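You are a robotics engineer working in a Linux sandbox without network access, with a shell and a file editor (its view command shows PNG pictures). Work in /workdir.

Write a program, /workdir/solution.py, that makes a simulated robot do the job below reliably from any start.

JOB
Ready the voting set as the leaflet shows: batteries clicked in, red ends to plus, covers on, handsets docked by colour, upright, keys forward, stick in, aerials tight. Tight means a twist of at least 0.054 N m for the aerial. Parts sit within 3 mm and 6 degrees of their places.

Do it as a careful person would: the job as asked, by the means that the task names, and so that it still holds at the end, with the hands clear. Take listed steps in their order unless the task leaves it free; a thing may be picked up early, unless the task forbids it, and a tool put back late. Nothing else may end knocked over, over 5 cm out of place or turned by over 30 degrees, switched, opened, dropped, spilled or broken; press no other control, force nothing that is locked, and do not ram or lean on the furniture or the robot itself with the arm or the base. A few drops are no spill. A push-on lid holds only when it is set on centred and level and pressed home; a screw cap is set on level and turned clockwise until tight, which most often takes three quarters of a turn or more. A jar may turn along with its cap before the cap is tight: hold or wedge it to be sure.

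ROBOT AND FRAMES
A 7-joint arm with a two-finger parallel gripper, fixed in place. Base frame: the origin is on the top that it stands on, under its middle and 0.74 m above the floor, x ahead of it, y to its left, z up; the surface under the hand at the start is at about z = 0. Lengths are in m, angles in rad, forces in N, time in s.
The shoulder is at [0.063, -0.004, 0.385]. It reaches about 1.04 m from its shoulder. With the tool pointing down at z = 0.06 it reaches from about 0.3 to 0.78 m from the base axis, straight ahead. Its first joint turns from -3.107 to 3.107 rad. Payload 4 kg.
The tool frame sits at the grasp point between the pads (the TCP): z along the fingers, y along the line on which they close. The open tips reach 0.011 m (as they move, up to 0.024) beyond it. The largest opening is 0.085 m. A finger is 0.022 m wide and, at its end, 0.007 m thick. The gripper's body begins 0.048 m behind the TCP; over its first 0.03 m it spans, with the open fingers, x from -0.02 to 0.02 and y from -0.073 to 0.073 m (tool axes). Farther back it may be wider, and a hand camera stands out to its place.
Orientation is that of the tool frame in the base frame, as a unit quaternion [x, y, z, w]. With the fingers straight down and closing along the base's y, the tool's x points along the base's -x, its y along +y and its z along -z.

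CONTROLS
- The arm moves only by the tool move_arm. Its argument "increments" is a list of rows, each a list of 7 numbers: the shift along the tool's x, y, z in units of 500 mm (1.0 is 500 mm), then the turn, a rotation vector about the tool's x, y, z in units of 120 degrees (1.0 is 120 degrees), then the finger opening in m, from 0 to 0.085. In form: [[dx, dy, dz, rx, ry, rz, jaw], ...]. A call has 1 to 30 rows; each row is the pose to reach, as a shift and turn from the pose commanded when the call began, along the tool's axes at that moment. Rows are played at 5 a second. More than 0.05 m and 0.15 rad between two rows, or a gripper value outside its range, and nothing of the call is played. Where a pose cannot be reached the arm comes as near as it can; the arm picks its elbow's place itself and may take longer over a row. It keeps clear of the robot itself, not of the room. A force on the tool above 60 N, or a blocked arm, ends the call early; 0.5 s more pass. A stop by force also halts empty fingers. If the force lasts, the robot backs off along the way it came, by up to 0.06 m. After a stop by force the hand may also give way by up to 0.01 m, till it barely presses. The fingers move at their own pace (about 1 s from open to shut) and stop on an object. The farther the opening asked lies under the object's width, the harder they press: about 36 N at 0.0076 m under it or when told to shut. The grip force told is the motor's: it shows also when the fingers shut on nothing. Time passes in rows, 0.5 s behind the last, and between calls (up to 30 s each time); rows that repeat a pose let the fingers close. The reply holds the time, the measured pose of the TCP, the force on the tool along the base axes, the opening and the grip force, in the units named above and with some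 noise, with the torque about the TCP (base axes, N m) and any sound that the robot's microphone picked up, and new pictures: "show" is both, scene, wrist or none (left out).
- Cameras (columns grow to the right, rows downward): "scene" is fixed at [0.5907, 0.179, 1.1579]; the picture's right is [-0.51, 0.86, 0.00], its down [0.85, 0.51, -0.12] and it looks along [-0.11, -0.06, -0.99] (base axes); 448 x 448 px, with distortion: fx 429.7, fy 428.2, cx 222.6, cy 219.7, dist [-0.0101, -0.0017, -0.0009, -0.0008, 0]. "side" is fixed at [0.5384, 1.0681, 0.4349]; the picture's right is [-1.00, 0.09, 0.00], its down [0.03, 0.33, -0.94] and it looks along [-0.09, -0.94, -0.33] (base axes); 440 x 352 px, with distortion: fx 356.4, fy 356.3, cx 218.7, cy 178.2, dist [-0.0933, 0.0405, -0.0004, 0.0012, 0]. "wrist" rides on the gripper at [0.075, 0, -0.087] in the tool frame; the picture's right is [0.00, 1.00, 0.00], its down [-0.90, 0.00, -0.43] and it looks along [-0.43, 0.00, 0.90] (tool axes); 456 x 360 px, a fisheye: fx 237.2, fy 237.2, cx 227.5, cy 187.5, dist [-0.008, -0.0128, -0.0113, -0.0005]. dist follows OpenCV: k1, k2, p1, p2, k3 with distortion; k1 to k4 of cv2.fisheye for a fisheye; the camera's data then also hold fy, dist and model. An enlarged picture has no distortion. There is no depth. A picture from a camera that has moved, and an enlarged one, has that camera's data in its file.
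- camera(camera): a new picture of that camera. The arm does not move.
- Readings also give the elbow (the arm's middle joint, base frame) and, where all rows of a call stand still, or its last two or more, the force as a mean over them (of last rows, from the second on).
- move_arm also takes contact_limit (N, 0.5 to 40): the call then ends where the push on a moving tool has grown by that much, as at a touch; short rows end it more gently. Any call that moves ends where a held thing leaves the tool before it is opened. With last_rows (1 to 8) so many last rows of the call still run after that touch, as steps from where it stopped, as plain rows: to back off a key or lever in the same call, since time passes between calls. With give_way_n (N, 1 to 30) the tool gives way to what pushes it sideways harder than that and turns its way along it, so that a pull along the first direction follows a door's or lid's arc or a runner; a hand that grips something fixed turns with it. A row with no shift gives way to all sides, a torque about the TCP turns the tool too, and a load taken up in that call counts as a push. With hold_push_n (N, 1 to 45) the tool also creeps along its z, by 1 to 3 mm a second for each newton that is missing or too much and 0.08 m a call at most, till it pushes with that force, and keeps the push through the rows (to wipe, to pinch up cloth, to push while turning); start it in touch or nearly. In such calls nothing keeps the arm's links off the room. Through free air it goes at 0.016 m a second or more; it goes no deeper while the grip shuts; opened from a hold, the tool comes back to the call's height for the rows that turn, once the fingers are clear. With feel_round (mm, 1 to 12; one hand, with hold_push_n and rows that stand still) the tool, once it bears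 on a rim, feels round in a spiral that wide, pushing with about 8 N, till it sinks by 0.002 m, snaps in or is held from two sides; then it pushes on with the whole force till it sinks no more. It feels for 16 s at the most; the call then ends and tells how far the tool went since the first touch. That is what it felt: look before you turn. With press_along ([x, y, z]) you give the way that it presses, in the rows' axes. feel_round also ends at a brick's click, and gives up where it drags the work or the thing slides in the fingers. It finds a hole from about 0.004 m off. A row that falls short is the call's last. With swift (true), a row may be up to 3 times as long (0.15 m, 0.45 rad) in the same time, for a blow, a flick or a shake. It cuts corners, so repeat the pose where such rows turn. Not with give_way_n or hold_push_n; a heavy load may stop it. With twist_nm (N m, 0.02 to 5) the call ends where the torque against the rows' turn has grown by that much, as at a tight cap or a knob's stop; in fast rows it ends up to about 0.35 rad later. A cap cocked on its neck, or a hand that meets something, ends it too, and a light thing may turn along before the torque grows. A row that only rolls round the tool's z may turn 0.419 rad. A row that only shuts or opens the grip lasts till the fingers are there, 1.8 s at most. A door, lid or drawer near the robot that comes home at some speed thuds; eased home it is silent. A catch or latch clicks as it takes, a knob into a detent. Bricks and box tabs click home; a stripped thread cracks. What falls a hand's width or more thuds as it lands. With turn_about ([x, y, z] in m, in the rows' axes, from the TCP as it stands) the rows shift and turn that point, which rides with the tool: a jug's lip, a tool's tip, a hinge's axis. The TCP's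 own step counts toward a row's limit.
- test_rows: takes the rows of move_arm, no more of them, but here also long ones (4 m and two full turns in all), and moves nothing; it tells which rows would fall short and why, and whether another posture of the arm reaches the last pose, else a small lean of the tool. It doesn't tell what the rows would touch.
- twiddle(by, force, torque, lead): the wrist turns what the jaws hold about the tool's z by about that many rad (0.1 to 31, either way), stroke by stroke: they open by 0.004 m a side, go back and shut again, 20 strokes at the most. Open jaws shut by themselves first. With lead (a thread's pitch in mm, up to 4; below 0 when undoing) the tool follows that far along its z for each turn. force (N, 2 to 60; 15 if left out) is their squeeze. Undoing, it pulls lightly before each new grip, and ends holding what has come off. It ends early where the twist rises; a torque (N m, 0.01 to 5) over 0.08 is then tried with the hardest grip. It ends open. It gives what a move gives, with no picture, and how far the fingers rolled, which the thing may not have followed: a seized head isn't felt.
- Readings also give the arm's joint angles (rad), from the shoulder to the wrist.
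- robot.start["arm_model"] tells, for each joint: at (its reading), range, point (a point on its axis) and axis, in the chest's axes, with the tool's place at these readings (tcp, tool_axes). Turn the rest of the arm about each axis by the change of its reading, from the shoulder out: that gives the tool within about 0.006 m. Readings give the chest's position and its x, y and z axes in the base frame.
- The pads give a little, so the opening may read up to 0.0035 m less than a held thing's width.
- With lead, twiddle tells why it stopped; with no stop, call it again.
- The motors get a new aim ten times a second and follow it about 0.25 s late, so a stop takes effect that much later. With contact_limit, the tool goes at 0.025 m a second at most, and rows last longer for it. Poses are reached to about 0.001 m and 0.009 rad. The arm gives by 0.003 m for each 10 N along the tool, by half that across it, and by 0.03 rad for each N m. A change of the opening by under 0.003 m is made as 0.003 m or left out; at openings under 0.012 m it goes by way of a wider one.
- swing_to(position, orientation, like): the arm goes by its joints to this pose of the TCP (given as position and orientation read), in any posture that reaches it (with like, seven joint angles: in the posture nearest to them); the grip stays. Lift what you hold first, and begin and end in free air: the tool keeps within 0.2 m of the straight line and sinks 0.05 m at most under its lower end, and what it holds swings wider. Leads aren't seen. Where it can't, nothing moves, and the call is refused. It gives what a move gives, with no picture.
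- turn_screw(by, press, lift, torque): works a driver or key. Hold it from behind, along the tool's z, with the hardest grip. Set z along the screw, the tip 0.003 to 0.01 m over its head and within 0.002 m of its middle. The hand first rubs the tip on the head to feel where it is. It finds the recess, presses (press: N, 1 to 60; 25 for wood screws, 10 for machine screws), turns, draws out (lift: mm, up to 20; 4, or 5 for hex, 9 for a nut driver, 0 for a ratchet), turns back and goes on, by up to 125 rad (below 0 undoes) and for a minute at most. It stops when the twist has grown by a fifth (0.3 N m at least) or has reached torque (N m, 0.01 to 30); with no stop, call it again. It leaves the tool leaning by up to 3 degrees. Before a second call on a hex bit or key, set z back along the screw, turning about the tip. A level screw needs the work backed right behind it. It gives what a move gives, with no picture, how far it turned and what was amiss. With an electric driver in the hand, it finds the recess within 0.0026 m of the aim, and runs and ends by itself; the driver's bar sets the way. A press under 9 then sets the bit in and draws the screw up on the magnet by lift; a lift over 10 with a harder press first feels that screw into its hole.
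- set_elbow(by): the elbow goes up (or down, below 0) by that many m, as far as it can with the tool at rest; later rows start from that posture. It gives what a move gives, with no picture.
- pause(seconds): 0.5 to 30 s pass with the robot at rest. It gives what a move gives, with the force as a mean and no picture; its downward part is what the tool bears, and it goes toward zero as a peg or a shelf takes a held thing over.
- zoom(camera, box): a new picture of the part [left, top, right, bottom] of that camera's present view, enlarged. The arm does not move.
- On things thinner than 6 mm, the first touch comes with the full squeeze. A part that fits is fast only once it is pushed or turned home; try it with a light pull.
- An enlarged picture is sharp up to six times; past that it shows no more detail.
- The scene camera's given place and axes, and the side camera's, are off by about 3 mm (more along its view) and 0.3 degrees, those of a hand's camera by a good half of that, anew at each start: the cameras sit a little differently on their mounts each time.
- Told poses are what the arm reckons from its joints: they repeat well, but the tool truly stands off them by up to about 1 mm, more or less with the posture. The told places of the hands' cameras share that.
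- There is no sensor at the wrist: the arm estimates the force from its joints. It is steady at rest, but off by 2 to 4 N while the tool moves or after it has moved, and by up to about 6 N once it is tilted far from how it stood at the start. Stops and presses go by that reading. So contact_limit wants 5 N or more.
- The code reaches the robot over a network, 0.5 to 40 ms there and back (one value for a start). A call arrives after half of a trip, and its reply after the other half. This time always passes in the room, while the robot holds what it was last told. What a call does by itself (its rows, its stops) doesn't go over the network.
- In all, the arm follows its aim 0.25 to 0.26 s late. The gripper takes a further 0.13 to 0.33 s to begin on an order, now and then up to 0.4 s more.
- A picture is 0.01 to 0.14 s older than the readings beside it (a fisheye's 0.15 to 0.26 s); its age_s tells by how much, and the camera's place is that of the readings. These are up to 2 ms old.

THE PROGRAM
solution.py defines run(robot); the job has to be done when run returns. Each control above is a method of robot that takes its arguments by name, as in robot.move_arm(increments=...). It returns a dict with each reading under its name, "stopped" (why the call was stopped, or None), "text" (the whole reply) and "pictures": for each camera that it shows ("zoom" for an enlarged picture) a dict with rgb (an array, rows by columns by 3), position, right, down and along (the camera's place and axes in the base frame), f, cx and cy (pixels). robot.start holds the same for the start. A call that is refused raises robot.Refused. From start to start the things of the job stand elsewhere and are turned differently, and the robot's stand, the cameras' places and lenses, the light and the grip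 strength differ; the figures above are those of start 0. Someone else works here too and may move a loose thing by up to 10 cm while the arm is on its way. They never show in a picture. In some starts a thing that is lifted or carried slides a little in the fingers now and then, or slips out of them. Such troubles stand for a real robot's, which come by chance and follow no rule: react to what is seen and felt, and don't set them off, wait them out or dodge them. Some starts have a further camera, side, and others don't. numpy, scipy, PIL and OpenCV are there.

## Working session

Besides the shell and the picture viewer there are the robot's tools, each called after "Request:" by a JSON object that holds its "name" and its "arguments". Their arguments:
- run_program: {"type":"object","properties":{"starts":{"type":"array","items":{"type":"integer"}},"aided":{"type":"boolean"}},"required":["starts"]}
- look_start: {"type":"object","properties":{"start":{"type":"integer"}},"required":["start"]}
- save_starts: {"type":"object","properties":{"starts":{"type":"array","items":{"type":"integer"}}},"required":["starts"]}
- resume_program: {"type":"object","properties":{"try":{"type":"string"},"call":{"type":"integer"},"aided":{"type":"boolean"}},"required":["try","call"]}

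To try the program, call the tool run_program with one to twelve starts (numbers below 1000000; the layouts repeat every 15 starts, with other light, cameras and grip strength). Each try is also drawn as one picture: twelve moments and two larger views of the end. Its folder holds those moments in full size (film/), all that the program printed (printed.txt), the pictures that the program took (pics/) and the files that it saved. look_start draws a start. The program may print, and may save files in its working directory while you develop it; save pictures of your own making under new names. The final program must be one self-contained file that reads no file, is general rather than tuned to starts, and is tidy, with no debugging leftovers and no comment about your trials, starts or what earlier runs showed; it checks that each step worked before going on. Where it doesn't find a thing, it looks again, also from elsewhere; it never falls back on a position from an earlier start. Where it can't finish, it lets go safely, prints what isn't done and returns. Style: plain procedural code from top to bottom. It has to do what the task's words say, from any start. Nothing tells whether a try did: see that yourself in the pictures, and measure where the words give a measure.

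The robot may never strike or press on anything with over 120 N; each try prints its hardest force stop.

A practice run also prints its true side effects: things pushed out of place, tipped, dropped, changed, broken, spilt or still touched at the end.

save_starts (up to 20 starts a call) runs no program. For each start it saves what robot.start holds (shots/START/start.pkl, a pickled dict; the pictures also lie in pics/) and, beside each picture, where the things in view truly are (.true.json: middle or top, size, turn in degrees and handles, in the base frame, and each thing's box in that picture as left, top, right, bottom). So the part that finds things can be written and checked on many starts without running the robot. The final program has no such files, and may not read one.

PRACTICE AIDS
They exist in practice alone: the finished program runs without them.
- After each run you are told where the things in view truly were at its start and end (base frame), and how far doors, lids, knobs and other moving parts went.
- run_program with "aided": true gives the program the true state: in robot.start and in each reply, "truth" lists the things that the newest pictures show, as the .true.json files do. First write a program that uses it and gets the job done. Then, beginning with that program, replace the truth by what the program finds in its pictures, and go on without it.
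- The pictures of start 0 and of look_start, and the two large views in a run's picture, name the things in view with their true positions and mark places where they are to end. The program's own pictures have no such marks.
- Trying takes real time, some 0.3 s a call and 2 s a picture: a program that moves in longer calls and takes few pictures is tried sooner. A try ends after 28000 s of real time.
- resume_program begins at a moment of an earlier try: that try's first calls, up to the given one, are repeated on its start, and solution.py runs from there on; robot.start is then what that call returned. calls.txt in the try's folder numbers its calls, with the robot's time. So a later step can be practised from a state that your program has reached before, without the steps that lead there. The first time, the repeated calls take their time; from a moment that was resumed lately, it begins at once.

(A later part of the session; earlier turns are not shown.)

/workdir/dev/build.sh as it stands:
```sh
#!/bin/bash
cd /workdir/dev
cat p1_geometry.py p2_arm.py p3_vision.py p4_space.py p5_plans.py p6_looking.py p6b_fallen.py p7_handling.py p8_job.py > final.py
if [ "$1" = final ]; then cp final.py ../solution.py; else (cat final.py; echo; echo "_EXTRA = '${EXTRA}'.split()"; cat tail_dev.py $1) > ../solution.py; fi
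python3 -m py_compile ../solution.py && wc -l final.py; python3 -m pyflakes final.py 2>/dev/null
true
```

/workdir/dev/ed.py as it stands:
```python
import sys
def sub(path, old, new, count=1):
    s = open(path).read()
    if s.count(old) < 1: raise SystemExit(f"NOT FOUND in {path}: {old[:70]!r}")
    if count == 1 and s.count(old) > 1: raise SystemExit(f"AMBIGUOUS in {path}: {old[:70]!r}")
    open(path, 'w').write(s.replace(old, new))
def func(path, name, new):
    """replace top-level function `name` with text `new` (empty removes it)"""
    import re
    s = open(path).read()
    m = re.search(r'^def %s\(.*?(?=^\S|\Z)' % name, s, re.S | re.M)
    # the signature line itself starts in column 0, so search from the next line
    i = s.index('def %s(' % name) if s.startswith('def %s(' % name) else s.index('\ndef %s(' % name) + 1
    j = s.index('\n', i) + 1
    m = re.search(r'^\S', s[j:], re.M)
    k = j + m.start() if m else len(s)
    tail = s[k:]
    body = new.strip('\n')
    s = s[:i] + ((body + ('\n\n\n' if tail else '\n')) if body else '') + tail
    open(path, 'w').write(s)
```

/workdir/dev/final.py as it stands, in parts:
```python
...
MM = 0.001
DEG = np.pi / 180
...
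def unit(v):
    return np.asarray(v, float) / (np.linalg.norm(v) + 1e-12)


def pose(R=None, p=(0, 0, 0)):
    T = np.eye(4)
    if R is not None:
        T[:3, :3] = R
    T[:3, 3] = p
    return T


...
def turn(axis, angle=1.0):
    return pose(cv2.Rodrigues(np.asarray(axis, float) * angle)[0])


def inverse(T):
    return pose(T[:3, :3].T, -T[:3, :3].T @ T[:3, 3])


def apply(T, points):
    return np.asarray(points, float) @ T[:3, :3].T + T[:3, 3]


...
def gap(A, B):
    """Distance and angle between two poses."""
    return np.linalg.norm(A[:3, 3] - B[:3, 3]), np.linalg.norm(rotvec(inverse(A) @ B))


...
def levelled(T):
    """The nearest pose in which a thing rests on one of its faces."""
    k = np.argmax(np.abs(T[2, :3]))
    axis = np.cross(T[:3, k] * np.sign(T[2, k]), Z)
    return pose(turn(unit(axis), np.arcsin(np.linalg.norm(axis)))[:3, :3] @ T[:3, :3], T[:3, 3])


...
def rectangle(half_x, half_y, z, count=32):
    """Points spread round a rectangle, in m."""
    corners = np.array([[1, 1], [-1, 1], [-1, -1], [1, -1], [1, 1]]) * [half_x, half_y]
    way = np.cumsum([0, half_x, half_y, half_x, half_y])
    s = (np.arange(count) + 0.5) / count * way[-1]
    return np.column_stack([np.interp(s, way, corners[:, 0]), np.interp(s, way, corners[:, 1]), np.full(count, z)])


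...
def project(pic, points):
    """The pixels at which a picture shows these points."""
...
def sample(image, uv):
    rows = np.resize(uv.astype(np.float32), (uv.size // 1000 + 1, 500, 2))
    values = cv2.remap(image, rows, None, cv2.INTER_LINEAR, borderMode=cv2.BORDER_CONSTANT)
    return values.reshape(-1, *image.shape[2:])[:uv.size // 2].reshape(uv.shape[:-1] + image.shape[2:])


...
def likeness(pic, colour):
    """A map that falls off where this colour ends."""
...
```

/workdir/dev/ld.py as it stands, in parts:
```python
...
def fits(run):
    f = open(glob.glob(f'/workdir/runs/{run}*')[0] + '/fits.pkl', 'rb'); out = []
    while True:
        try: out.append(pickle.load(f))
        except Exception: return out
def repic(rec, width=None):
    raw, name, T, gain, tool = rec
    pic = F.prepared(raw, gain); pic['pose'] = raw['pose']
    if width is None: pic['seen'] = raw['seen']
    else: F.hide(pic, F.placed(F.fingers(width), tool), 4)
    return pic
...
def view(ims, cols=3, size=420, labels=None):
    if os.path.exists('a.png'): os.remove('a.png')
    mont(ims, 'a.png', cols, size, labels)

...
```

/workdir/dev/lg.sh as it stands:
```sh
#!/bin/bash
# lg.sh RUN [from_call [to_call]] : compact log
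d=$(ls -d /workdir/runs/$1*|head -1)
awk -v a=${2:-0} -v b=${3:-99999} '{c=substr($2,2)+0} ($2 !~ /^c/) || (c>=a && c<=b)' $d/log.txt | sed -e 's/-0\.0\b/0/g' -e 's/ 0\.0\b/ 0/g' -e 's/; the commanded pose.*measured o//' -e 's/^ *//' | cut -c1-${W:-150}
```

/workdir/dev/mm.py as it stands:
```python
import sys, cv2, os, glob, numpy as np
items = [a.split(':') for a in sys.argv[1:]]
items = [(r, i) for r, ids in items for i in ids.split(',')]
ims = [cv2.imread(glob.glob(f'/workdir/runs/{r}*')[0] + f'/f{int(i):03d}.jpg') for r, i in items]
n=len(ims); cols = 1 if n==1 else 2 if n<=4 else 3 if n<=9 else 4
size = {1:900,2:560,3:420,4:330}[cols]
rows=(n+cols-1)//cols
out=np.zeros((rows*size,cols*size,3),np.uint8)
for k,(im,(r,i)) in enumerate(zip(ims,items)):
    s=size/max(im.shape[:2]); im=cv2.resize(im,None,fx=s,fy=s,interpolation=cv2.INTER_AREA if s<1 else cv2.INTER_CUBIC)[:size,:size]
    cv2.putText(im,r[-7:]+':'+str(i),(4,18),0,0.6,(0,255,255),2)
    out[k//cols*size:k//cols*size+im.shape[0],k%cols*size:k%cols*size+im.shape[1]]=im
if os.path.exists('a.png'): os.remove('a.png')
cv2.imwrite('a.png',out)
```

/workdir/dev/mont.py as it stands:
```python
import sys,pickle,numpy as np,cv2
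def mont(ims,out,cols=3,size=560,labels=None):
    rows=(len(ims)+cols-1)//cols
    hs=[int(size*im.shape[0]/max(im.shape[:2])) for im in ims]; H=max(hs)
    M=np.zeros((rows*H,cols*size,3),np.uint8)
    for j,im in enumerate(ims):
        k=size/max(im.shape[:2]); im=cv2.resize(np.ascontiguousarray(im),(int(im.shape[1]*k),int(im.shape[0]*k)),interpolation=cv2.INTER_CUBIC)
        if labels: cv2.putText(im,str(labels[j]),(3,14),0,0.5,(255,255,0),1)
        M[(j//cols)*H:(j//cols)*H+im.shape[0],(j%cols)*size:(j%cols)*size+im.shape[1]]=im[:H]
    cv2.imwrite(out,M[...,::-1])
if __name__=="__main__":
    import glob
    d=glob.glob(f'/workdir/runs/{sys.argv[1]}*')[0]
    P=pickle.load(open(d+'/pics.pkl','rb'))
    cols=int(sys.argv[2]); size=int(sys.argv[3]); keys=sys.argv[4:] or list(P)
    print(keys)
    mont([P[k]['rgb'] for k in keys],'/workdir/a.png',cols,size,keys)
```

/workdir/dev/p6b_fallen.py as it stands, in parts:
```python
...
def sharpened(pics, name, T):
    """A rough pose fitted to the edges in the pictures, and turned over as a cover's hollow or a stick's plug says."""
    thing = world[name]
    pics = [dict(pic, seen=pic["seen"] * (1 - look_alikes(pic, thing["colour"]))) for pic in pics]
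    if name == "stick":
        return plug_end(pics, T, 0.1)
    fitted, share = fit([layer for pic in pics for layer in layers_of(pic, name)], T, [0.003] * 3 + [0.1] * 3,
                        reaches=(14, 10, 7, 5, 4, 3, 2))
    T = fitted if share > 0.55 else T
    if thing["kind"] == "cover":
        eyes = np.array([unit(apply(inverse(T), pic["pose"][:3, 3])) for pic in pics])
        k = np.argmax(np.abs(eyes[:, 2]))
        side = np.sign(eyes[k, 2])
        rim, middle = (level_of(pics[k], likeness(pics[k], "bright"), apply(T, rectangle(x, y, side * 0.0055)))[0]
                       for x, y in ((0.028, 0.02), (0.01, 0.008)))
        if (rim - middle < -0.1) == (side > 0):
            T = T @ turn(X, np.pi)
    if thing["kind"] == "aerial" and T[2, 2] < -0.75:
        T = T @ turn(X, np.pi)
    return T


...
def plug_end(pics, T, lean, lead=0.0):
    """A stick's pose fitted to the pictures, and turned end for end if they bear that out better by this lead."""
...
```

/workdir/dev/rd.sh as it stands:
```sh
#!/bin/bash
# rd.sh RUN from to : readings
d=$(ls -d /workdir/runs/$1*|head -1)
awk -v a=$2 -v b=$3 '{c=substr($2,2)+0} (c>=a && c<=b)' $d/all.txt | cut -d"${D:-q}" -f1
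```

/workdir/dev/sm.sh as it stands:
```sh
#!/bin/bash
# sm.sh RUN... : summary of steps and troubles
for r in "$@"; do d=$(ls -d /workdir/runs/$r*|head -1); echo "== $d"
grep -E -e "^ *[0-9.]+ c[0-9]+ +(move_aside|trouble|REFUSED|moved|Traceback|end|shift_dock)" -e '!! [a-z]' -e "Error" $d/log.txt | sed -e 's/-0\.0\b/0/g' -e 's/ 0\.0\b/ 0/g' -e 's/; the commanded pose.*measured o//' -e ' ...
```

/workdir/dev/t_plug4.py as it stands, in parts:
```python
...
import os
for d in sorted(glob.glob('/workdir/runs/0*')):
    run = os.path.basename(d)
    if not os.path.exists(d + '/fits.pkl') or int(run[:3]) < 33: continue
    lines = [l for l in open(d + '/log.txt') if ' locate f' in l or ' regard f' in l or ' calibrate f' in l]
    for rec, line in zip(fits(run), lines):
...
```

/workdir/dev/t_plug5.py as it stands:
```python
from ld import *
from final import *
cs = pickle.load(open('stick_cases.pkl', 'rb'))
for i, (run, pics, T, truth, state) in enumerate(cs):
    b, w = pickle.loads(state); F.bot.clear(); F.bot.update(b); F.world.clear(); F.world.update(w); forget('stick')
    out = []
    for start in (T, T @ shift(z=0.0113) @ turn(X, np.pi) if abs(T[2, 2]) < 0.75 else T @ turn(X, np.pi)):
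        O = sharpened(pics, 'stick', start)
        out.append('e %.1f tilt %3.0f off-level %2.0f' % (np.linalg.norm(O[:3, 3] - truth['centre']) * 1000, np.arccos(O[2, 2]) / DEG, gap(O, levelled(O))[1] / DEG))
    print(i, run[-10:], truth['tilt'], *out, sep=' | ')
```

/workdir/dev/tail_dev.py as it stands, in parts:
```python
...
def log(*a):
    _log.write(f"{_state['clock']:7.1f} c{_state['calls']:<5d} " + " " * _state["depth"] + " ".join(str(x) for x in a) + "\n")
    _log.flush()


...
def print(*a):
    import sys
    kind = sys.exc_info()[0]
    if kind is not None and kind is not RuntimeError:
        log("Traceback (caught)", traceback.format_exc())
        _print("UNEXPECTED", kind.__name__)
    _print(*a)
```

```bash
cd /workdir/dev; cat > e.py <<'EOF'
from ed import *
sub('p6b_fallen.py', '''        return plug_end(pics, T, 0.1)''', '''        return plug_end(pics, levelled(T) if gap(T, levelled(T))[1] < 0.35 else T, 0.1)''')
EOF
python3 e.py; ./build.sh; python3 t_plug5.py | cut -d'|' -f1-4 | awk '$NF>3 || $8>2'; for r in 044_start14 044_start35 044_start19 044_start46 044_start11 044_start50; do ./sm.sh $r | cut -c1-150; done
```

```text
2495 final.py
2 | 36_start11 | 90 | e 0.7 tilt  87 off-level  5 
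4 | 36_start11 | 90 | e 1.1 tilt  94 off-level  6 
5 | 43_start45 | 90 | e 0.7 tilt  90 off-level  4 
11 | 44_start11 | 90 | e 1.7 tilt  95 off-level  6 
12 | 44_start11 | 90 | e 0.4 tilt  89 off-level  5 
15 | 44_start46 | 90 | e 0.9 tilt  89 off-level  5 
16 | 44_start46 | 90 | e 1.1 tilt  89 off-level  7 
17 | 44_start49 | 90 | e 1.0 tilt  89 off-level  5 
22 | 44_start57 | 180 | e 2.5 tilt 176 off-level  4 
24 | 44_start57 | 180 | e 3.9 tilt 180 off-level  0 
== /workdir/runs/044_start14
139.3 c116 move_aside green handset list
279.7 c243 move_aside blue handset list
310.4 c262 trouble the blue handset slipped out of the fingers
342.2 c279 move_aside blue handset list
364.8 c295 trouble the blue handset slipped out of the fingers
387.6 c311 move_aside blue handset list
477.4 c393 move_aside battery 4 list
532.2 c436 trouble the battery 4 slipped out of the fingers
538.1 c440 REFUSED swing_to it found no way there; nothing moved
645.9 c529 trouble the orange cover slipped out of the fingers
697.6 c562 trouble the orange cover slipped out of the fingers
724.6 c578 move_aside orange cover list
878.3 c714 move_aside blue cover list
967.5 c794 !! the arm was blockedne [] z 55.5 F [-0.2, -0.4, 2.8] w 0
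969.4 c796 trouble the blue cover did not click on
995.9 c811 move_aside blue cover
1034.1 c841 move_aside blue cover list
1034.1 c841 move_aside blue cover list
1076.0 c875 move_aside blue cover list
1076.0 c875 move_aside blue cover
1119.9 c909 move_aside blue cover list
1160.0 c940 trouble the blue cover did not come to rest as planned
1187.7 c956 move_aside blue cover list
1187.7 c956 move_aside blue cover list
1230.8 c989 move_aside blue cover list
1230.8 c989 move_aside blue cover
1271.2 c1020 move_aside blue cover list
1316.6 c1052 trouble the blue cover did not come to rest as planned
1404.6 c1129 move_aside orange handset list
1426.8 c1146 trouble the orange handset slipped out of the fingers
1458.1 c1166 move_aside orange handset list
1561.0 c1258 move_aside green handset list
1663.0 c1346 move_aside blue handset list
1821.8 c1498 trouble the aerial 1 slipped out of the fingers
2005.0 c1557 !! the twist at the wrist rose to the torque asked for ['fingers rolled: 9.966'] z 134.8 F [-0.2, 0.3, -0.5] w 0.0171
2017.0 c1558 !! the twist at the wrist rose to the torque asked for ['fingers rolled: 0.035'] z 134.7 F [-0.1, 0.9, 0] w 0.0159
2019.3 c1560 move_aside aerial 1 list
2227.5 c1636 !! the twist at the wrist rose to the torque asked for ['fingers rolled: 10.559'] z 133.0 F [0.6, 1.3, -0.6] w 0.0177
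2239.8 c1637 !! the twist at the wrist rose to the torque asked for ['fingers rolled: 0.035'] z 132.9 F [0.0, 1.0, 0.7] w 0.0177
2246.3 c1641 end
== /workdir/runs/044_start35
33.3 c19 moved orange handset [6.2 2.8 0 0 0 -0.2]
40.7 c24 moved blue handset [-1.0 -3.9 0 0 0 0.1]
40.7 c24 moved battery 1 [4.1 -3.6 0 0 0 0]
40.7 c24 moved battery 5 [3.7 -3.5 0 0 0 0]
57.5 c37 trouble the battery 5 slipped out of the fingers
89.8 c55 moved orange handset [-3.4 -3.2 0 0 0 0.2]
105.9 c68 moved green cover [-0.4 4.6 0 0 0 0.3]
178.7 c144 move_aside green handset list
185.7 c148 moved green handset [-2.3 84.3 0 0 0 4.2]
205.1 c165 trouble the green handset slipped out of the fingers
304.0 c241 moved orange cover [-6.4 -1.2 0 0 0 0]
304.0 c241 moved battery 2 [-5.5 1.2 0 0 0 0]
363.7 c297 moved battery 3 [4.2 -8.0 0 0 0 -0.9]
409.7 c342 move_aside battery 1 list
431.4 c360 moved rack [-2.2 -4.0 0 0 0 0.4]
448.2 c374 moved orange handset [-3.7 -3.1 0 0 0 0.1]
606.6 c530 moved blue cover [-1.1 -6.9 0 0 0 0.2]
673.8 c591 move_aside orange handset list
693.9 c607 trouble the orange handset slipped out of the fingers
722.9 c627 move_aside orange handset list
811.6 c714 move_aside green handset list
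811.6 c714 move_aside green handset
846.2 c740 move_aside green handset list
900.5 c785 !! the held thing left the toolne [] z 194.7 F [0.4, -1.5, -0.7] w 0.0411
902.0 c786 trouble the green handset slipped out of the fingers
952.4 c819 trouble the green handset slipped out of the fingers
1027.2 c890 move_aside blue handset list
1130.7 c982 move_aside stick list
1215.5 c1052 !! it sank and bears again, or is held from two sides [] z 91.0 F [0.8, -0.4, 1.6] w 0.0187
1245.8 c1090 move_aside aerial 1 list
1270.8 c1109 trouble the aerial 1 slipped out of the fingers
1295.2 c1124 move_aside aerial 1 list
1324.2 c1143 trouble the aerial 1 slipped out of the fingers
1344.9 c1159 move_aside aerial 1 list
1344.9 c1159 move_aside aerial 1
1378.7 c1189 move_aside aerial 1 list
1389.2 c1192 moved aerial 1 [0.0 6.6 -0.1 -0.1 0 0]
1400.0 c1202 !! the held thing left the toolne [] z 87.6 F [2.6, -0.6, -2.4] w 0.0052
1401.5 c1203 trouble the aerial 1 slipped out of the fingers
1423.4 c1219 move_aside aerial 1 list
1485.2 c1270 !! the held thing left the toolne [] z 170.4 F [1.4, -0.4, 0.1] w 0.0029
1486.7 c1271 trouble the aerial 1 slipped out of the fingers
1553.9 c1324 !! it sank and bears again, or is held from two sides [] z 136.0 F [0.5, -0.9, 1.6] w 0.0112
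1674.9 c1329 !! the twist at the wrist rose to the torque asked for ['fingers rolled: 9.844'] z 135.2 F [1.3, -1.0, -1.0] w 0.0172
1687.8 c1330 !! the twist at the wrist rose to the torque asked for ['fingers rolled: 0.227'] z 135.2 F [2.0, -2.6, -0.6] w 0.0172
1690.2 c1332 move_aside aerial 2 list
1862.3 c1457 trouble the aerial 2 does not go in
1879.2 c1471 trouble the aerial 2 did not come to rest as planned
2069.8 c1540 !! the twist at the wrist rose to the torque asked for ['fingers rolled: 9.809'] z 132.4 F [1.0, -0.8, 0.7] w 0.0177
2081.7 c1541 !! the twist at the wrist rose to the torque asked for ['fingers rolled: 0.035'] z 132.3 F [0.1, -0.2, -1.2] w 0.0177
2090.7 c1546 end
== /workdir/runs/044_start19
212.4 c187 trouble the battery 6 slipped out of the fingers
285.6 c248 move_aside battery 5 list
367.0 c325 move_aside battery 2 list
470.1 c414 trouble the orange cover slipped out of the fingers
519.2 c442 trouble the orange cover slipped out of the fingers
708.7 c618 move_aside orange handset list
751.0 c648 !! the force on the tool changed by as much as was asked; the commanded pose now lies on the ro [] z 120.4 F [-0.1, 1.6
755.2 c651 trouble the orange handset did not come to rest as planned
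798.2 c681 trouble the orange handset slipped out of the fingers
823.4 c696 move_aside orange handset
894.0 c754 !! it sank and bears again, or is held from two sides [] z 142.6 F [-2.3, 0.8, 0.6] w 0.05
901.6 c762 move_aside green handset list
901.6 c762 move_aside green handset
940.7 c795 move_aside green handset list
1025.7 c867 !! it sank and bears again, or is held from two sides [] z 141.6 F [-0.9, 1.1, 1.3] w 0.05
1034.4 c876 move_aside blue handset list
1034.4 c876 move_aside blue handset
1059.8 c896 trouble the blue handset slipped out of the fingers
1096.6 c917 move_aside blue handset list
1096.6 c917 move_aside blue handset
1125.7 c943 move_aside blue handset list
1209.3 c1028 move_aside stick list
1274.0 c1080 trouble the stick slipped out of the fingers
1333.2 c1113 trouble the stick slipped out of the fingers
1367.9 c1132 moved stick [0.2 0 -4.9 0 0.2 0]
1417.7 c1175 !! it sank and bears again, or is held from two sides [] z 72.3 F [-0.3, 1.5, 2.6] w 0.0189
1427.5 c1186 move_aside aerial 1 list
1453.7 c1204 trouble the aerial 1 slipped out of the fingers
1477.8 c1219 move_aside aerial 1 list
1510.1 c1238 trouble the aerial 1 slipped out of the fingers
1534.7 c1253 move_aside aerial 1 list
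1560.1 c1269 trouble the aerial 1 slipped out of the fingers
1583.1 c1284 move_aside aerial 1 list
1789.0 c1363 !! the twist at the wrist rose to the torque asked for ['fingers rolled: 9.704'] z 132.6 F [-0.9, 1.5, 0.4] w 0.0175
1800.6 c1364 !! the twist at the wrist rose to the torque asked for ['fingers rolled: 0.035'] z 132.4 F [-1.2, 0.5, -0.3] w 0.0167
1803.0 c1366 move_aside aerial 2 list
1997.7 c1442 !! the twist at the wrist rose to the torque asked for ['fingers rolled: 9.46'] z 134.3 F [-2.1, 0.9, -0.5] w 0.0173
2009.6 c1443 !! the twist at the wrist rose to the torque asked for ['fingers rolled: 0.035'] z 134.1 F [-0.8, -0.1, 0.7] w 0.0173
2019.8 c1447 end
== /workdir/runs/044_start46
56.4 c34 !! the held thing left the toolne [] z 87.7 F [0.9, 0.8, -4.2] w 0.0045
58.0 c35 trouble the battery 4 slipped out of the fingers
137.3 c102 moved battery 6 [1.6 -4.9 0 0 0 0.7]
147.0 c111 !! the held thing left the toolne [] z 86.4 F [2.0, 0.5, -0.7] w 0.0061
148.6 c112 trouble the battery 6 slipped out of the fingers
196.4 c142 !! the held thing left the toolne [] z 88.9 F [-0.4, 1.9, -3.1] w 0.0061
197.9 c143 trouble the battery 6 slipped out of the fingers
277.1 c207 move_aside green handset list
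313.9 c229 trouble the green handset slipped out of the fingers
345.2 c247 move_aside green handset
365.2 c258 trouble the green handset slipped out of the fingers
392.1 c274 move_aside green handset
436.5 c305 moved battery 5 [2.4 -3.5 0 0 0 0.1]
531.1 c397 move_aside blue handset list
579.1 c435 moved battery 3 [-7.2 0 0 0 0 -1.0]
625.3 c480 move_aside battery 1 list
820.5 c660 move_aside blue cover list
828.8 c664 moved blue cover [4.6 -1.0 0 0 0 0.1]
844.5 c676 trouble the blue cover slipped out of the fingers
899.1 c711 trouble the blue cover slipped out of the fingers
984.7 c786 move_aside orange handset list
984.7 c786 move_aside orange handset
1015.4 c811 move_aside orange handset list
1077.9 c860 trouble the orange handset slipped out of the fingers
1159.5 c928 move_aside green handset list
1202.2 c965 moved blue handset [5.2 -1.4 0 0 0 0.3]
1246.4 c1000 !! it sank and bears again, or is held from two sides [] z 141.5 F [0.8, 0.3, -1.5] w 0.0499
1253.7 c1007 move_aside blue handset list
1382.8 c1118 trouble the stick slipped out of the fingers
1405.1 c1132 move_aside stick list
1405.1 c1132 move_aside stick
1433.2 c1149 trouble the stick slipped out of the fingers
1456.3 c1163 move_aside stick list
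1456.3 c1163 move_aside stick
1493.9 c1192 move_aside stick list
1602.8 c1296 !! the held thing left the toolne ['heard: thud'] z 177.5 F [-1.0, -2.3, -3.2] w 0.0019
1604.4 c1297 trouble the aerial 2 slipped out of the fingers
1796.3 c1357 !! the twist at the wrist rose to the torque asked for ['fingers rolled: 10.105'] z 135.0 F [0.9, -1.2, -2.9] w 0.017
1808.6 c1358 !! the twist at the wrist rose to the torque asked for ['fingers rolled: 0.035'] z 134.8 F [0.9, 0.4, -2.0] w 0.0176
1811.0 c1360 move_aside aerial 2 list
1811.0 c1360 move_aside aerial 2
1811.0 c1360 trouble the aerial 2 lies where the hand cannot get at it
1830.8 c1374 move_aside aerial 2 list
1830.8 c1374 move_aside aerial 2
1849.9 c1384 trouble the aerial 2 lies where the hand cannot get at it
1869.1 c1397 move_aside aerial 2 list
1869.1 c1397 move_aside aerial 2
1894.7 c1409 trouble the aerial 2 lies where the hand cannot get at it
1920.0 c1429 move_aside aerial 2 list
1920.0 c1429 move_aside aerial 2
1960.1 c1462 move_aside aerial 2 list
2019.4 c1511 trouble the aerial 2 slipped out of the fingers
2042.5 c1527 move_aside aerial 2 list
2042.5 c1527 move_aside aerial 2
2078.8 c1556 move_aside aerial 2 list
2102.7 c1574 trouble the aerial 2 slipped out of the fingers
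2128.1 c1591 move_aside aerial 2 list
2128.1 c1591 move_aside aerial 2
2160.6 c1618 move_aside aerial 2 list
2188.3 c1637 trouble the aerial 2 cannot be brought to its place in this grip
2191.5 c1639 trouble the aerial 2 slipped out of the fingers
2382.7 c1702 !! the twist at the wrist rose to the torque asked for ['fingers rolled: 9.826'] z 134.9 F [1.1, 0.5, -1.4] w 0.0176
2394.9 c1703 !! the twist at the wrist rose to the torque asked for ['fingers rolled: 0.035'] z 134.7 F [-0.2, -1.4, -1.7] w 0.017
2403.0 c1708 end
== /workdir/runs/044_start11
109.0 c83 trouble the battery 2 slipped out of the fingers
132.6 c98 move_aside battery 2
205.4 c166 move_aside green handset list
414.6 c352 move_aside battery 5 list
527.8 c454 trouble the orange cover slipped out of the fingers
552.2 c470 move_aside orange cover list
581.0 c489 trouble the orange cover slipped out of the fingers
711.0 c608 move_aside blue cover list
808.3 c693 move_aside orange handset list
829.5 c711 trouble the orange handset slipped out of the fingers
864.1 c731 move_aside orange handset list
883.8 c748 trouble the orange handset slipped out of the fingers
918.8 c768 move_aside orange handset list
943.1 c787 trouble the orange handset slipped out of the fingers
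979.2 c806 move_aside orange handset list
1058.5 c873 !! it sank and bears again, or is held from two sides [] z 141.9 F [2.6, 0.5, 0.5] w 0.05
1065.4 c880 move_aside green handset list
1170.7 c970 move_aside blue handset list
1289.7 c1080 trouble the stick slipped out of the fingers
1314.0 c1096 move_aside stick list
1314.0 c1096 move_aside stick
1321.5 c1100 moved stick [0 -107.5 -19.2 -18.6 0 0]
1321.5 c1101 trouble the stick does not show clearly
1351.2 c1116 move_aside stick
1374.3 c1131 trouble the stick slipped out of the fingers
1404.8 c1148 move_aside stick list
1500.3 c1224 !! it sank and bears again, or is held from two sides [] z 91.7 F [1.7, 0, 2.3] w 0.0187
1700.9 c1306 !! the twist at the wrist rose to the torque asked for ['fingers rolled: 11.013'] z 134.2 F [1.1, 0.4, -0.7] w 0.0173
1713.1 c1307 !! the twist at the wrist rose to the torque asked for ['fingers rolled: 0.035'] z 134.1 F [1.4, 0.7, -0.9] w 0.0163
1883.3 c1353 !! the twist at the wrist rose to the torque asked for ['fingers rolled: 10.35'] z 134.2 F [1.0, -0.2, -1.8] w 0.0163
1895.5 c1354 !! the twist at the wrist rose to the torque asked for ['fingers rolled: 0.035'] z 134.2 F [1.1, -0.8, -1.3] w 0.0173
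1902.5 c1358 end
== /workdir/runs/044_start50
130.8 c111 move_aside green handset list
184.6 c155 !! the held thing left the toolne [] z 94.3 F [-1.4, 1.9, -2.4] w 0.0059
186.1 c156 trouble the battery 5 slipped out of the fingers
362.5 c314 move_aside battery 6 list
462.2 c403 trouble the orange cover slipped out of the fingers
671.5 c591 move_aside orange handset list
676.4 c595 moved green handset [4.7 0.4 0 0 0 0.3]
730.5 c640 trouble the orange handset slipped out of the fingers
812.7 c714 move_aside green handset list
835.0 c732 trouble the green handset slipped out of the fingers
865.8 c751 move_aside green handset list
914.2 c792 trouble the green handset slipped out of the fingers
1028.2 c889 move_aside blue handset list
1121.2 c976 move_aside stick list
1204.7 c1056 move_aside aerial 1 list
1404.5 c1126 !! the twist at the wrist rose to the torque asked for ['fingers rolled: 10.559'] z 134.6 F [-0.1, -0.7, -1.0] w 0.01
1416.5 c1127 !! the twist at the wrist rose to the torque asked for ['fingers rolled: 0.035'] z 134.5 F [-0.8, 0.8, -2.5] w 0.017
1419.4 c1129 move_aside aerial 2 list
1477.7 c1177 trouble the aerial 2 slipped out of the fingers
1501.5 c1195 move_aside aerial 2 list
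1501.5 c1195 move_aside aerial 2
1537.5 c1223 move_aside aerial 2 list
1564.0 c1243 trouble the aerial 2 slipped out of the fingers
1587.2 c1261 move_aside aerial 2 list
1587.2 c1261 move_aside aerial 2
1587.2 c1261 trouble the aerial 2 lies where the hand cannot get at it
1614.0 c1277 move_aside aerial 2 list
1614.0 c1277 move_aside aerial 2
1634.1 c1288 trouble the aerial 2 lies where the hand cannot get at it
1662.3 c1305 move_aside aerial 2 list
1662.3 c1305 move_aside aerial 2
1683.2 c1315 trouble the aerial 2 lies where the hand cannot get at it
1716.2 c1338 move_aside aerial 2 list
1716.2 c1338 move_aside aerial 2
1744.2 c1357 trouble the aerial 2 slipped out of the fingers
1764.5 c1372 move_aside aerial 2 list
1764.5 c1372 move_aside aerial 2
1794.7 c1398 move_aside aerial 2 list
1991.7 c1472 !! the twist at the wrist rose to the torque asked for ['fingers rolled: 9.896'] z 132.7 F [0.0, -0.8, -2.9] w 0.0166
2003.7 c1473 !! the twist at the wrist rose to the torque asked for ['fingers rolled: 0.035'] z 132.7 F [-1.2, -0.7, -1.4] w 0.017
2011.7 c1478 end
```

```bash
cd /workdir/dev; ./lg.sh 044_start14 705 1075 | grep -v "low way\|followed\|take .* fn\|line_up" | cut -c1-170 | head -100
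```

```text
872.1 c706    press 0.0422 47 0.0030
875.8 c711     !!  ['heard: snap'] z 46.4 F [-2.2, -1.0, 20.0] w 0
877.4 c713     -> 0.0463
878.3 c714   move_aside blue cover list
885.5 c719     locate f058 blue cover d [0.3 0.4 -0.8 0 0 0.1] share 0.97 at [837.6 202.7 4.7 0 0 -168.4]
897.3 c728     -> {pitch=0.524 offset=0.000 width=0.050 opening=0.066 cost=0.527 total=0.634}
897.3 c728    set_down [590.0 110.0 5.5 0 0 180.0]
902.1 c731      regard f059 blue cover d [0.2 0.4 -0.3 0 -0.2 0] share 0.98 at [589.9 109.3 64.6 -0.6 0.3 -179.8]
902.1 c732      -> [590.0 110.0 5.5 0 0 180.0]
909.3 c738     press 0.0104 3
912.9 c743      -> 0.0257
912.9 c743     let_go
914.2 c744      -> blue cover
920.5 c749    locate f060 blue cover d [0.7 0.4 -0.6 0 0 0] share 0.96 at [590.1 109.9 4.9 0 0 -179.9]
928.4 c755    -> {pitch=0.000 offset=0.000 width=0.050 opening=0.066 cost=0.001 total=0.126}
935.4 c759    regard f061 blue cover d [0.7 -0.5 -0.3 -0.1 0.2 0] share 0.99 at [531.7 445.3 84.8 0.1 0.1 -58.7]
935.4 c761    top lead nan
935.4 c761    locate f062 blue handset d [0.7 2.0 0 0 0 0.6] share 0.99 at [530.4 442.9 11.1 0 0 122.2]
935.4 c761    -> [528.8 445.4 24.6 0 0 -57.8]
935.4 c761   feel_in [529.6 444.1 28.6 -3.5 -6.4 -57.7] 0.0035
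940.1 c764    press 0.0471 3.5000
945.2 c769     -> 0.0476
945.2 c769    -> True
948.0 c771   press 0.0389 4
951.6 c776    -> 0.0456
951.6 c776   let_go
953.0 c777    -> blue cover
953.0 c777   press_home [0.5277, 0.4482, 0.0246] 0.0020
959.8 c784    press 0.0424 47 0.0030
967.5 c794     !! stopped in row 1: the arm was blockedne [] z 55.5 F [-0.2, -0.4, 2.8] w 0
968.7 c795     -> 0.0555
969.4 c796   trouble the blue cover did not click on
969.4 c796   survey
976.1 c803    fallen f063 blue cover [528.4 445.5 27.9 0 0 -54.4] yaw -54 tilt 0 truth ([0.53, 0.452, 0.025], -58.0, 6) 0.9s
976.1 c803    overview f064
976.1 c803    examine blue cover
995.9 c811     fallen f065 blue cover [527.7 456.2 26.7 1.5 2.2 -58.8] yaw -59 tilt 3 truth ([0.53, 0.452, 0.025], -58.0, 6) 1.2s
995.9 c811   move_aside blue cover
1013.5 c824     -> {pitch=0.000 offset=0.000 width=0.050 opening=0.066 cost=0.115 total=0.169}
1013.5 c824    set_down [590.0 110.0 5.5 90.0 -155.9 0]
1020.6 c828      regard f066 blue cover d [1.2 0 0.5 0 0.2 -0.4] share 0.70 at [588.4 109.1 63.9 90.7 -155.3 0.1]
1020.6 c829      -> [590.0 110.0 5.5 90.0 -155.9 0]
1026.9 c833     press 0.0081 3
1031.3 c839      -> 0.0235
1031.3 c839     let_go
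1032.4 c840      -> blue cover
1034.1 c841   move_aside blue cover list
1034.1 c841    move_aside blue cover list
1044.2 c848      locate f067 blue cover d [0.8 1.5 0.6 0 0 0.1] share 1.00 at [591.1 110.3 4.9 -90.0 155.9 0]
1055.7 c857      -> {pitch=-0.524 offset=0.000 width=0.066 opening=0.082 cost=0.772 total=1.335}
1055.7 c857     set_down [590.0 110.0 25.0 0 -127.3 127.3]
1062.9 c862       regard f068 blue cover d [0.3 1.5 -0.3 -0.1 -0.1 -0.1] share 1.00 at [589.5 110.1 83.5 0.5 -127.8 126.6]
1062.9 c863       -> [590.0 110.0 25.0 0 -127.3 127.3]
1070.1 c869      press 0.0155 3
1073.0 c873       -> 0.0304
1073.0 c873      let_go
1074.3 c874       -> blue cover
1076.0 c875    move_aside blue cover list
1076.0 c875     move_aside blue cover
1082.8 c881       locate f069 blue cover d [0.4 0.6 -0.9 0 -0.1 0] share 1.00 at [589.8 109.6 24.4 -0.2 127.2 -127.2]
1094.0 c890       -> {pitch=0.000 offset=0.000 width=0.066 opening=0.082 cost=0.203 total=0.743}
1094.0 c890      set_down [590.0 110.0 25.0 -90.0 0 0]
1105.2 c896        regard f070 blue cover d [-0.1 0.4 -1.0 0.4 -0.1 0] share 1.00 at [589.1 109.0 84.7 -89.6 0.1 0.2]
1105.2 c897        -> [590.0 110.0 25.0 -90.0 0 0]
1112.5 c903       press 0.0315 3
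1116.1 c907        -> 0.0469
1116.1 c907       let_go
1118.2 c908        -> blue cover
1119.9 c909     move_aside blue cover list
1125.4 c915       locate f071 blue cover d [1.0 1.0 -2.6 0 0.1 0] share 0.99 at [589.3 111.3 24.0 -90.0 -0.3 0.3]
1136.8 c924       -> {pitch=-0.785 offset=0.000 width=0.066 opening=0.082 cost=1.133 total=1.485}
1136.8 c924      set_down [590.0 110.0 5.5 0 0 -90.0]
1147.9 c929        regard f072 blue cover d [0.0 -0.9 -1.5 -0.3 0 0] share 0.85 at [589.3 111.0 64.9 -0.1 0.3 -89.8]
1147.9 c930        -> [590.0 110.0 5.5 0 0 -90.0]
1155.2 c936       press -0.0024 3
1156.6 c938        -> 0.0201
1156.6 c938       let_go
1158.5 c939        -> blue cover
1160.0 c940       trouble the blue cover did not come to rest as planned
1160.0 c940   survey
1170.6 c948    fallen f073 blue cover [587.9 111.0 5.8 -0.8 0.9 -90.8] yaw -91 tilt 1 truth ([0.59, 0.111, 0.006], -90.0, 180) 0.8s
1170.6 c948    overview f074
1170.6 c948    examine blue cover
1187.7 c956     fallen f075 blue cover [589.1 110.7 5.3 0 0 -89.3] yaw -89 tilt 0 truth ([0.59, 0.111, 0.006], -90.0, 180) 1.3s
1187.7 c956   move_aside blue cover list
1187.7 c956    move_aside blue cover list
1195.5 c961      locate f076 blue cover d [0.4 -0.9 1.4 0 0 0.1] share 0.97 at [590.1 110.2 4.1 127.1 -127.5 0]
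1206.0 c969      -> {pitch=-0.524 offset=0.000 width=0.066 opening=0.082 cost=0.993 total=1.585}
1206.0 c969     set_down [670.0 -10.0 25.0 80.9 46.7 46.7]
1216.1 c974       regard f077 blue cover d [-0.4 -0.1 -1.1 0.1 0 0] share 1.00 at [669.0 -9.8 84.9 81.0 46.9 46.7]
1216.1 c975       -> [670.0 -10.0 25.0 80.9 46.7 46.7]
1223.5 c981      press 0.0142 3
1228.0 c987       -> 0.0293
1228.0 c987      let_go
1229.3 c988       -> blue cover
1230.8 c989    move_aside blue cover list
1230.8 c989     move_aside blue cover
1241.2 c995       locate f078 blue cover d [-0.3 -0.4 -0.8 0 0.1 0] share 1.00 at [669.5 -9.7 24.6 80.8 47.0 47.0]
1252.5 c1004      -> {pitch=0.000 offset=0.000 width=0.066 opening=0.082 cost=0.202 total=0.741}
1252.5 c1004     set_down [670.0 -10.0 25.0 0 127.3 127.3]
```

```bash
cd /workdir/dev; python3 mm.py 044_start14:61,62,65,66; ./rd.sh 044_start14 759 796 | cut -c1-130
```

```text
936.6 c762 [529.0 448.0 103.4 84.4 152.7 -5.6] F [0.3, -0.1, 0.5] M [0.04, -0.08, -0.05] w 0.0501 32.5 
939.1 c763 [528.3 447.4 54.4 84.2 151.9 -5.2] F [-0.5, 0.3, 0.3] M [-0.18, -0.09, 0.08] w 0.0501 32.4 
940.1 c764 [528.9 447.1 52.2 84.3 152.6 -4.9] F [-0.3, 0.6, -0.5] M [-0.12, -0.33, 0.03] w 0.0501 32.7 
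940.8 c765 [528.9 447.4 51.1 84.3 152.6 -4.9] F [-0.2, 0.8, 0.3] M [-0.12, -0.19, -0.03] w 0.0501 33.0 
941.5 c766 [528.7 447.3 50.2 84.3 152.6 -4.9] F [0.2, 0.6, 0.5] M [-0.12, -0.13, 0.14] w 0.0501 32.4 
943.0 c767 [528.5 447.2 48.7 84.3 152.6 -4.9] F [0.5, 0.2, 0.1] M [-0.03, -0.01, 0.17] w 0.0501 32.3 
944.5 c768 [528.5 447.2 48.8 84.3 152.6 -4.9] F [1.1, -0.5, -0.9] M [0.07, 0.12, 0.09] w 0.0501 32.4 
945.2 c769 [528.6 447.4 47.6 84.3 152.6 -4.9] F [0.9, -0.7, -0.7] M [0.17, 0.04, 0.09] w 0.0501 32.2 
946.7 c770 [526.9 452.0 47.2 85.1 152.2 -5.8] F [1.4, 0.0, -0.4] M [0.09, -0.01, 0.12] w 0.0501 33.3 
948.0 c771 [527.5 450.4 45.9 87.3 157.4 -0.4] F [0.7, 0.7, 2.5] M [-0.26, 0.0, -0.02] w 0.0501 32.3 
948.8 c772 [527.4 450.4 45.8 87.2 157.3 -0.4] F [1.1, 0.5, 3.2] M [-0.3, 0.0, 0.0] w 0.0501 32.6 
949.5 c773 [527.4 450.5 45.7 87.2 157.3 -0.4] F [0.7, 0.4, 4.5] M [-0.36, 0.0, -0.02] w 0.0501 32.4 
950.2 c774 [527.4 450.6 45.6 87.2 157.2 -0.5] F [0.2, -0.1, 6.1] M [-0.42, 0.0, -0.03] w 0.0501 32.2 
950.9 c775 [527.5 450.6 45.6 87.4 157.1 -0.5] F [-0.3, -0.5, 7.7] M [-0.47, -0.02, -0.06] w 0.0501 32.2 
951.6 c776 [527.4 450.6 45.7 87.2 157.3 -0.4] F [1.0, 0.5, 3.6] M [-0.31, -0.01, -0.01] w 0.0501 32.6 
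953.0 c777 [526.2 450.6 43.0 -87.1 -157.1 0.2] F [0.1, 0.9, 0.2] M [-0.03, 0.02, -0.07] w 0.066 0.1 
953.7 c778 [525.8 450.1 59.3 -87.1 -157.1 0.2] F [0.7, -0.2, 0.2] M [0.2, 0.09, 0.19] w 0.066 0.0 
955.4 c779 [526.2 450.6 59.8 -87.1 -157.1 0.2] F [0.6, -0.5, 0.2] M [0.26, 0.22, 0.2] w 0.0 29.1 
956.1 c780 [527.8 447.3 56.4 87.2 157.3 -0.4] F [-0.2, 0.3, 0.5] M [0.21, 0.2, 0.12] w 0.0 28.6 
957.0 c781 [528.3 449.3 55.2 87.3 156.9 0.7] F [-0.8, -0.7, 4.2] M [-0.04, -0.27, 0.02] w 0.0 30.4 
958.0 c782 [528.8 449.3 55.2 -87.3 -157.0 0.2] F [-0.4, -0.9, 7.3] M [-0.1, -0.12, 0.06] w 0.0 30.0 
958.9 c783 [528.7 449.4 55.0 -87.4 -157.2 0.2] F [0.1, -0.1, 10.7] M [-0.04, -0.18, 0.09] w 0.0 29.8 
959.8 c784 [528.9 449.4 55.0 -87.0 -157.0 0.4] F [-1.2, 0.0, 14.4] M [-0.12, -0.21, 0.13] w 0.0 29.8 
960.5 c785 [529.0 449.4 55.0 -87.3 -156.9 0.5] F [-2.5, -1.1, 17.6] M [-0.18, -0.2, 0.12] w 0.0 29.9 
961.3 c786 [529.1 449.6 54.9 -87.4 -157.1 0.9] F [-3.6, -3.4, 22.1] M [-0.27, -0.2, 0.11] w 0.0 29.9 
962.0 c787 [529.1 449.6 54.8 -87.3 -157.3 0.2] F [-2.7, -2.3, 25.3] M [-0.28, -0.24, 0.11] w 0.0 29.7 
962.7 c788 [529.2 449.6 54.7 87.3 157.4 -0.2] F [-3.8, -1.9, 29.5] M [-0.32, -0.23, 0.1] w 0.0 30.2 
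963.4 c789 [529.3 449.8 54.7 87.3 157.4 -0.2] F [-4.7, -4.0, 33.9] M [-0.41, -0.23, 0.11] w 0.0 30.0 
964.2 c790 [529.4 449.9 54.6 87.4 157.1 0.2] F [-4.4, -3.5, 37.3] M [-0.42, -0.29, 0.1] w 0.0 29.8 
964.9 c791 [529.4 449.9 54.6 87.3 157.0 0.5] F [-4.0, -3.0, 40.7] M [-0.45, -0.31, 0.12] w 0.0 29.8 
965.6 c792 [529.3 449.9 54.4 87.3 156.9 0.7] F [-4.4, -3.4, 44.8] M [-0.49, -0.32, 0.12] w 0.0 29.9 
966.3 c793 [529.3 449.9 54.4 87.2 156.8 1.1] F [-3.5, -2.2, 47.8] M [-0.5, -0.36, 0.12] w 0.0 30.5 
967.5 c794 [529.7 449.7 55.5 87.1 156.6 1.4] F [-0.2, -0.4, 2.8] M [-0.08, 0.26, 0.12] w 0.0 30.1 
968.7 c795 [535.3 456.2 77.9 87.1 156.7 1.6] F [0.1, 0.7, -1.2] M [-0.18, -0.04, 0.07] w 0.0 28.8 
969.4 c796 [535.3 455.3 93.3 87.1 156.6 1.4] F [0.0, 0.7, 0.7] M [-0.03, 0.1, 0.25] w 0.0 29.1 
```

View /workdir/dev/a.png

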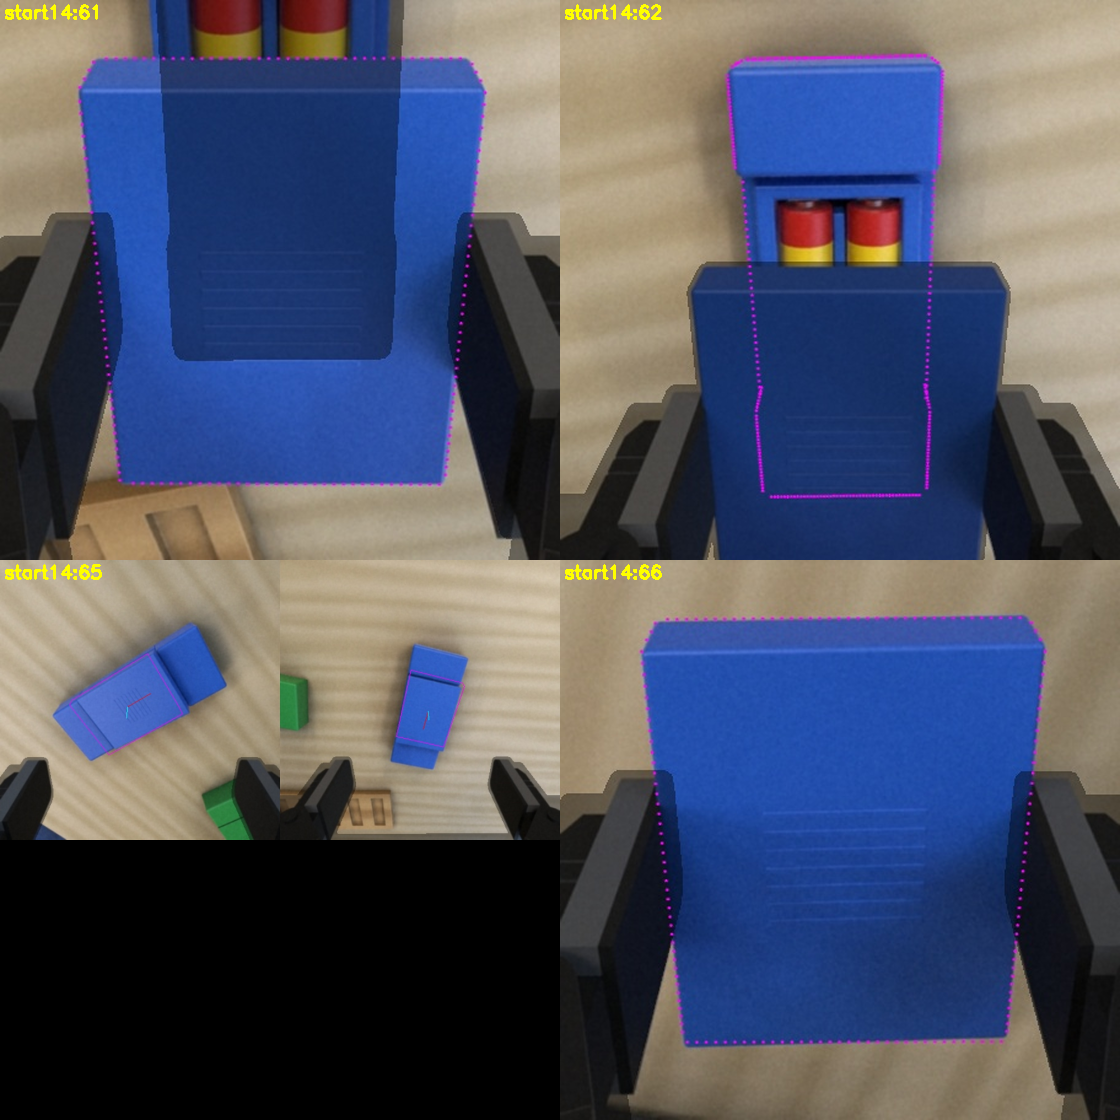

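```bash
cd /workdir/dev; grep -h "did not click" /workdir/runs/03[3-9]*/log.txt /workdir/runs/04*/log.txt | awk '{print $5,$6,$7,$8,$9,$10}' | sort | uniq -c; grep -h "heard: snap" /workdir/runs/03[3-9]*/log.txt /workdir/runs/04*/log.txt | wc -l
cat > t_hollow.py <<'EOF'
from ld import *
from final import *
import os
ims, labels = [], []
def mark(pic, T):
    side = np.sign(apply(inverse(T), pic["pose"][:3, 3])[2])
    m = likeness(pic, "bright")
    def lv(x, y): 
        uv = project(pic, apply(T, rectangle(x, y, side * 0.0055))); s = sample(pic['seen'], uv) > 0.9
        v = sample(m, uv)[s]
        return v if len(v) else np.array([np.nan])
    rim, mid = lv(0.028, 0.02), lv(0.01, 0.008)
    return rim.mean() - mid.mean(), np.median(rim) - np.median(mid), unit(apply(inverse(T), pic["pose"][:3, 3]))[2]
rows = []
for d in sorted(glob.glob('/workdir/runs/0*')):
    run = os.path.basename(d)
    if not os.path.exists(d + '/fits.pkl') or int(run[:3]) < 39: continue
    lines = [l for l in open(d + '/log.txt') if ' locate f' in l or ' regard f' in l or ' calibrate f' in l]
    for rec, line in zip(fits(run), lines):
        if not rec[1] or 'cover' not in rec[1] or 'locate' not in line: continue
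        pic = repic(rec); v = [float(x) for x in line.split('at [')[1].split(']')[0].split()]
        T = pose(turn(np.array(v[3:]) * DEG)[:3, :3], np.array(v[:3]) * MM)
        a, b, e = mark(pic, T)
        rows.append((b, a, e, run, line.split()[3], pic['image']))
rows.sort(key=lambda r: r[0])
print(len(rows))
for r in rows[:22]: print('%.2f %.2f eye %.2f' % r[:3], r[3], r[4])
print([('%.2f' % r[0], r[3], r[4]) for r in rows if r[2] < 0])
view([np.clip(r[5], 0, 255).astype(np.uint8) for r in rows[:24]], 6, 200, ['%.2f e%.2f' % (r[0], r[2]) for r in rows[:24]])
EOF
python3 t_hollow.py
```

```text
      1 battery 5 did not click in
      1 blue cover did not click on
      2 stick did not click in 
330
120
-0.16 -0.09 eye -0.59 044_start14 f076
-0.10 -0.07 eye 0.92 044_start14 f071
-0.01 -0.01 eye 0.58 043_start57 f047
-0.01 -0.00 eye 0.98 042_start33 f041
-0.01 -0.00 eye 0.98 043_start48 f050
-0.01 -0.00 eye 0.91 044_start46 f059
-0.01 -0.00 eye 0.91 042_start32 f042
-0.01 0.00 eye 0.91 044_start49 f040
-0.00 0.00 eye 0.90 042_start36 f098
-0.00 -0.00 eye 0.91 042_start39 f038
-0.00 -0.00 eye 0.90 044_start11 f049
-0.00 -0.00 eye 0.91 044_start50 f038
-0.00 -0.00 eye 0.91 043_start47 f065
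-0.00 -0.00 eye 0.91 044_start14 f055
-0.00 -0.02 eye 0.91 044_start19 f040
-0.00 0.01 eye 0.98 042_start36 f096
-0.00 -0.00 eye 0.98 043_start46 f101
-0.00 -0.01 eye 0.90 043_start47 f068
-0.00 -0.00 eye 0.90 043_start55 f050
-0.00 -0.00 eye 0.91 044_start46 f063
-0.00 -0.01 eye 1.00 042_start38 f036
-0.00 -0.00 eye 0.91 043_start46 f093
[('-0.16', '044_start14', 'f076'), ('0.01', '044_start14', 'f067')]
```

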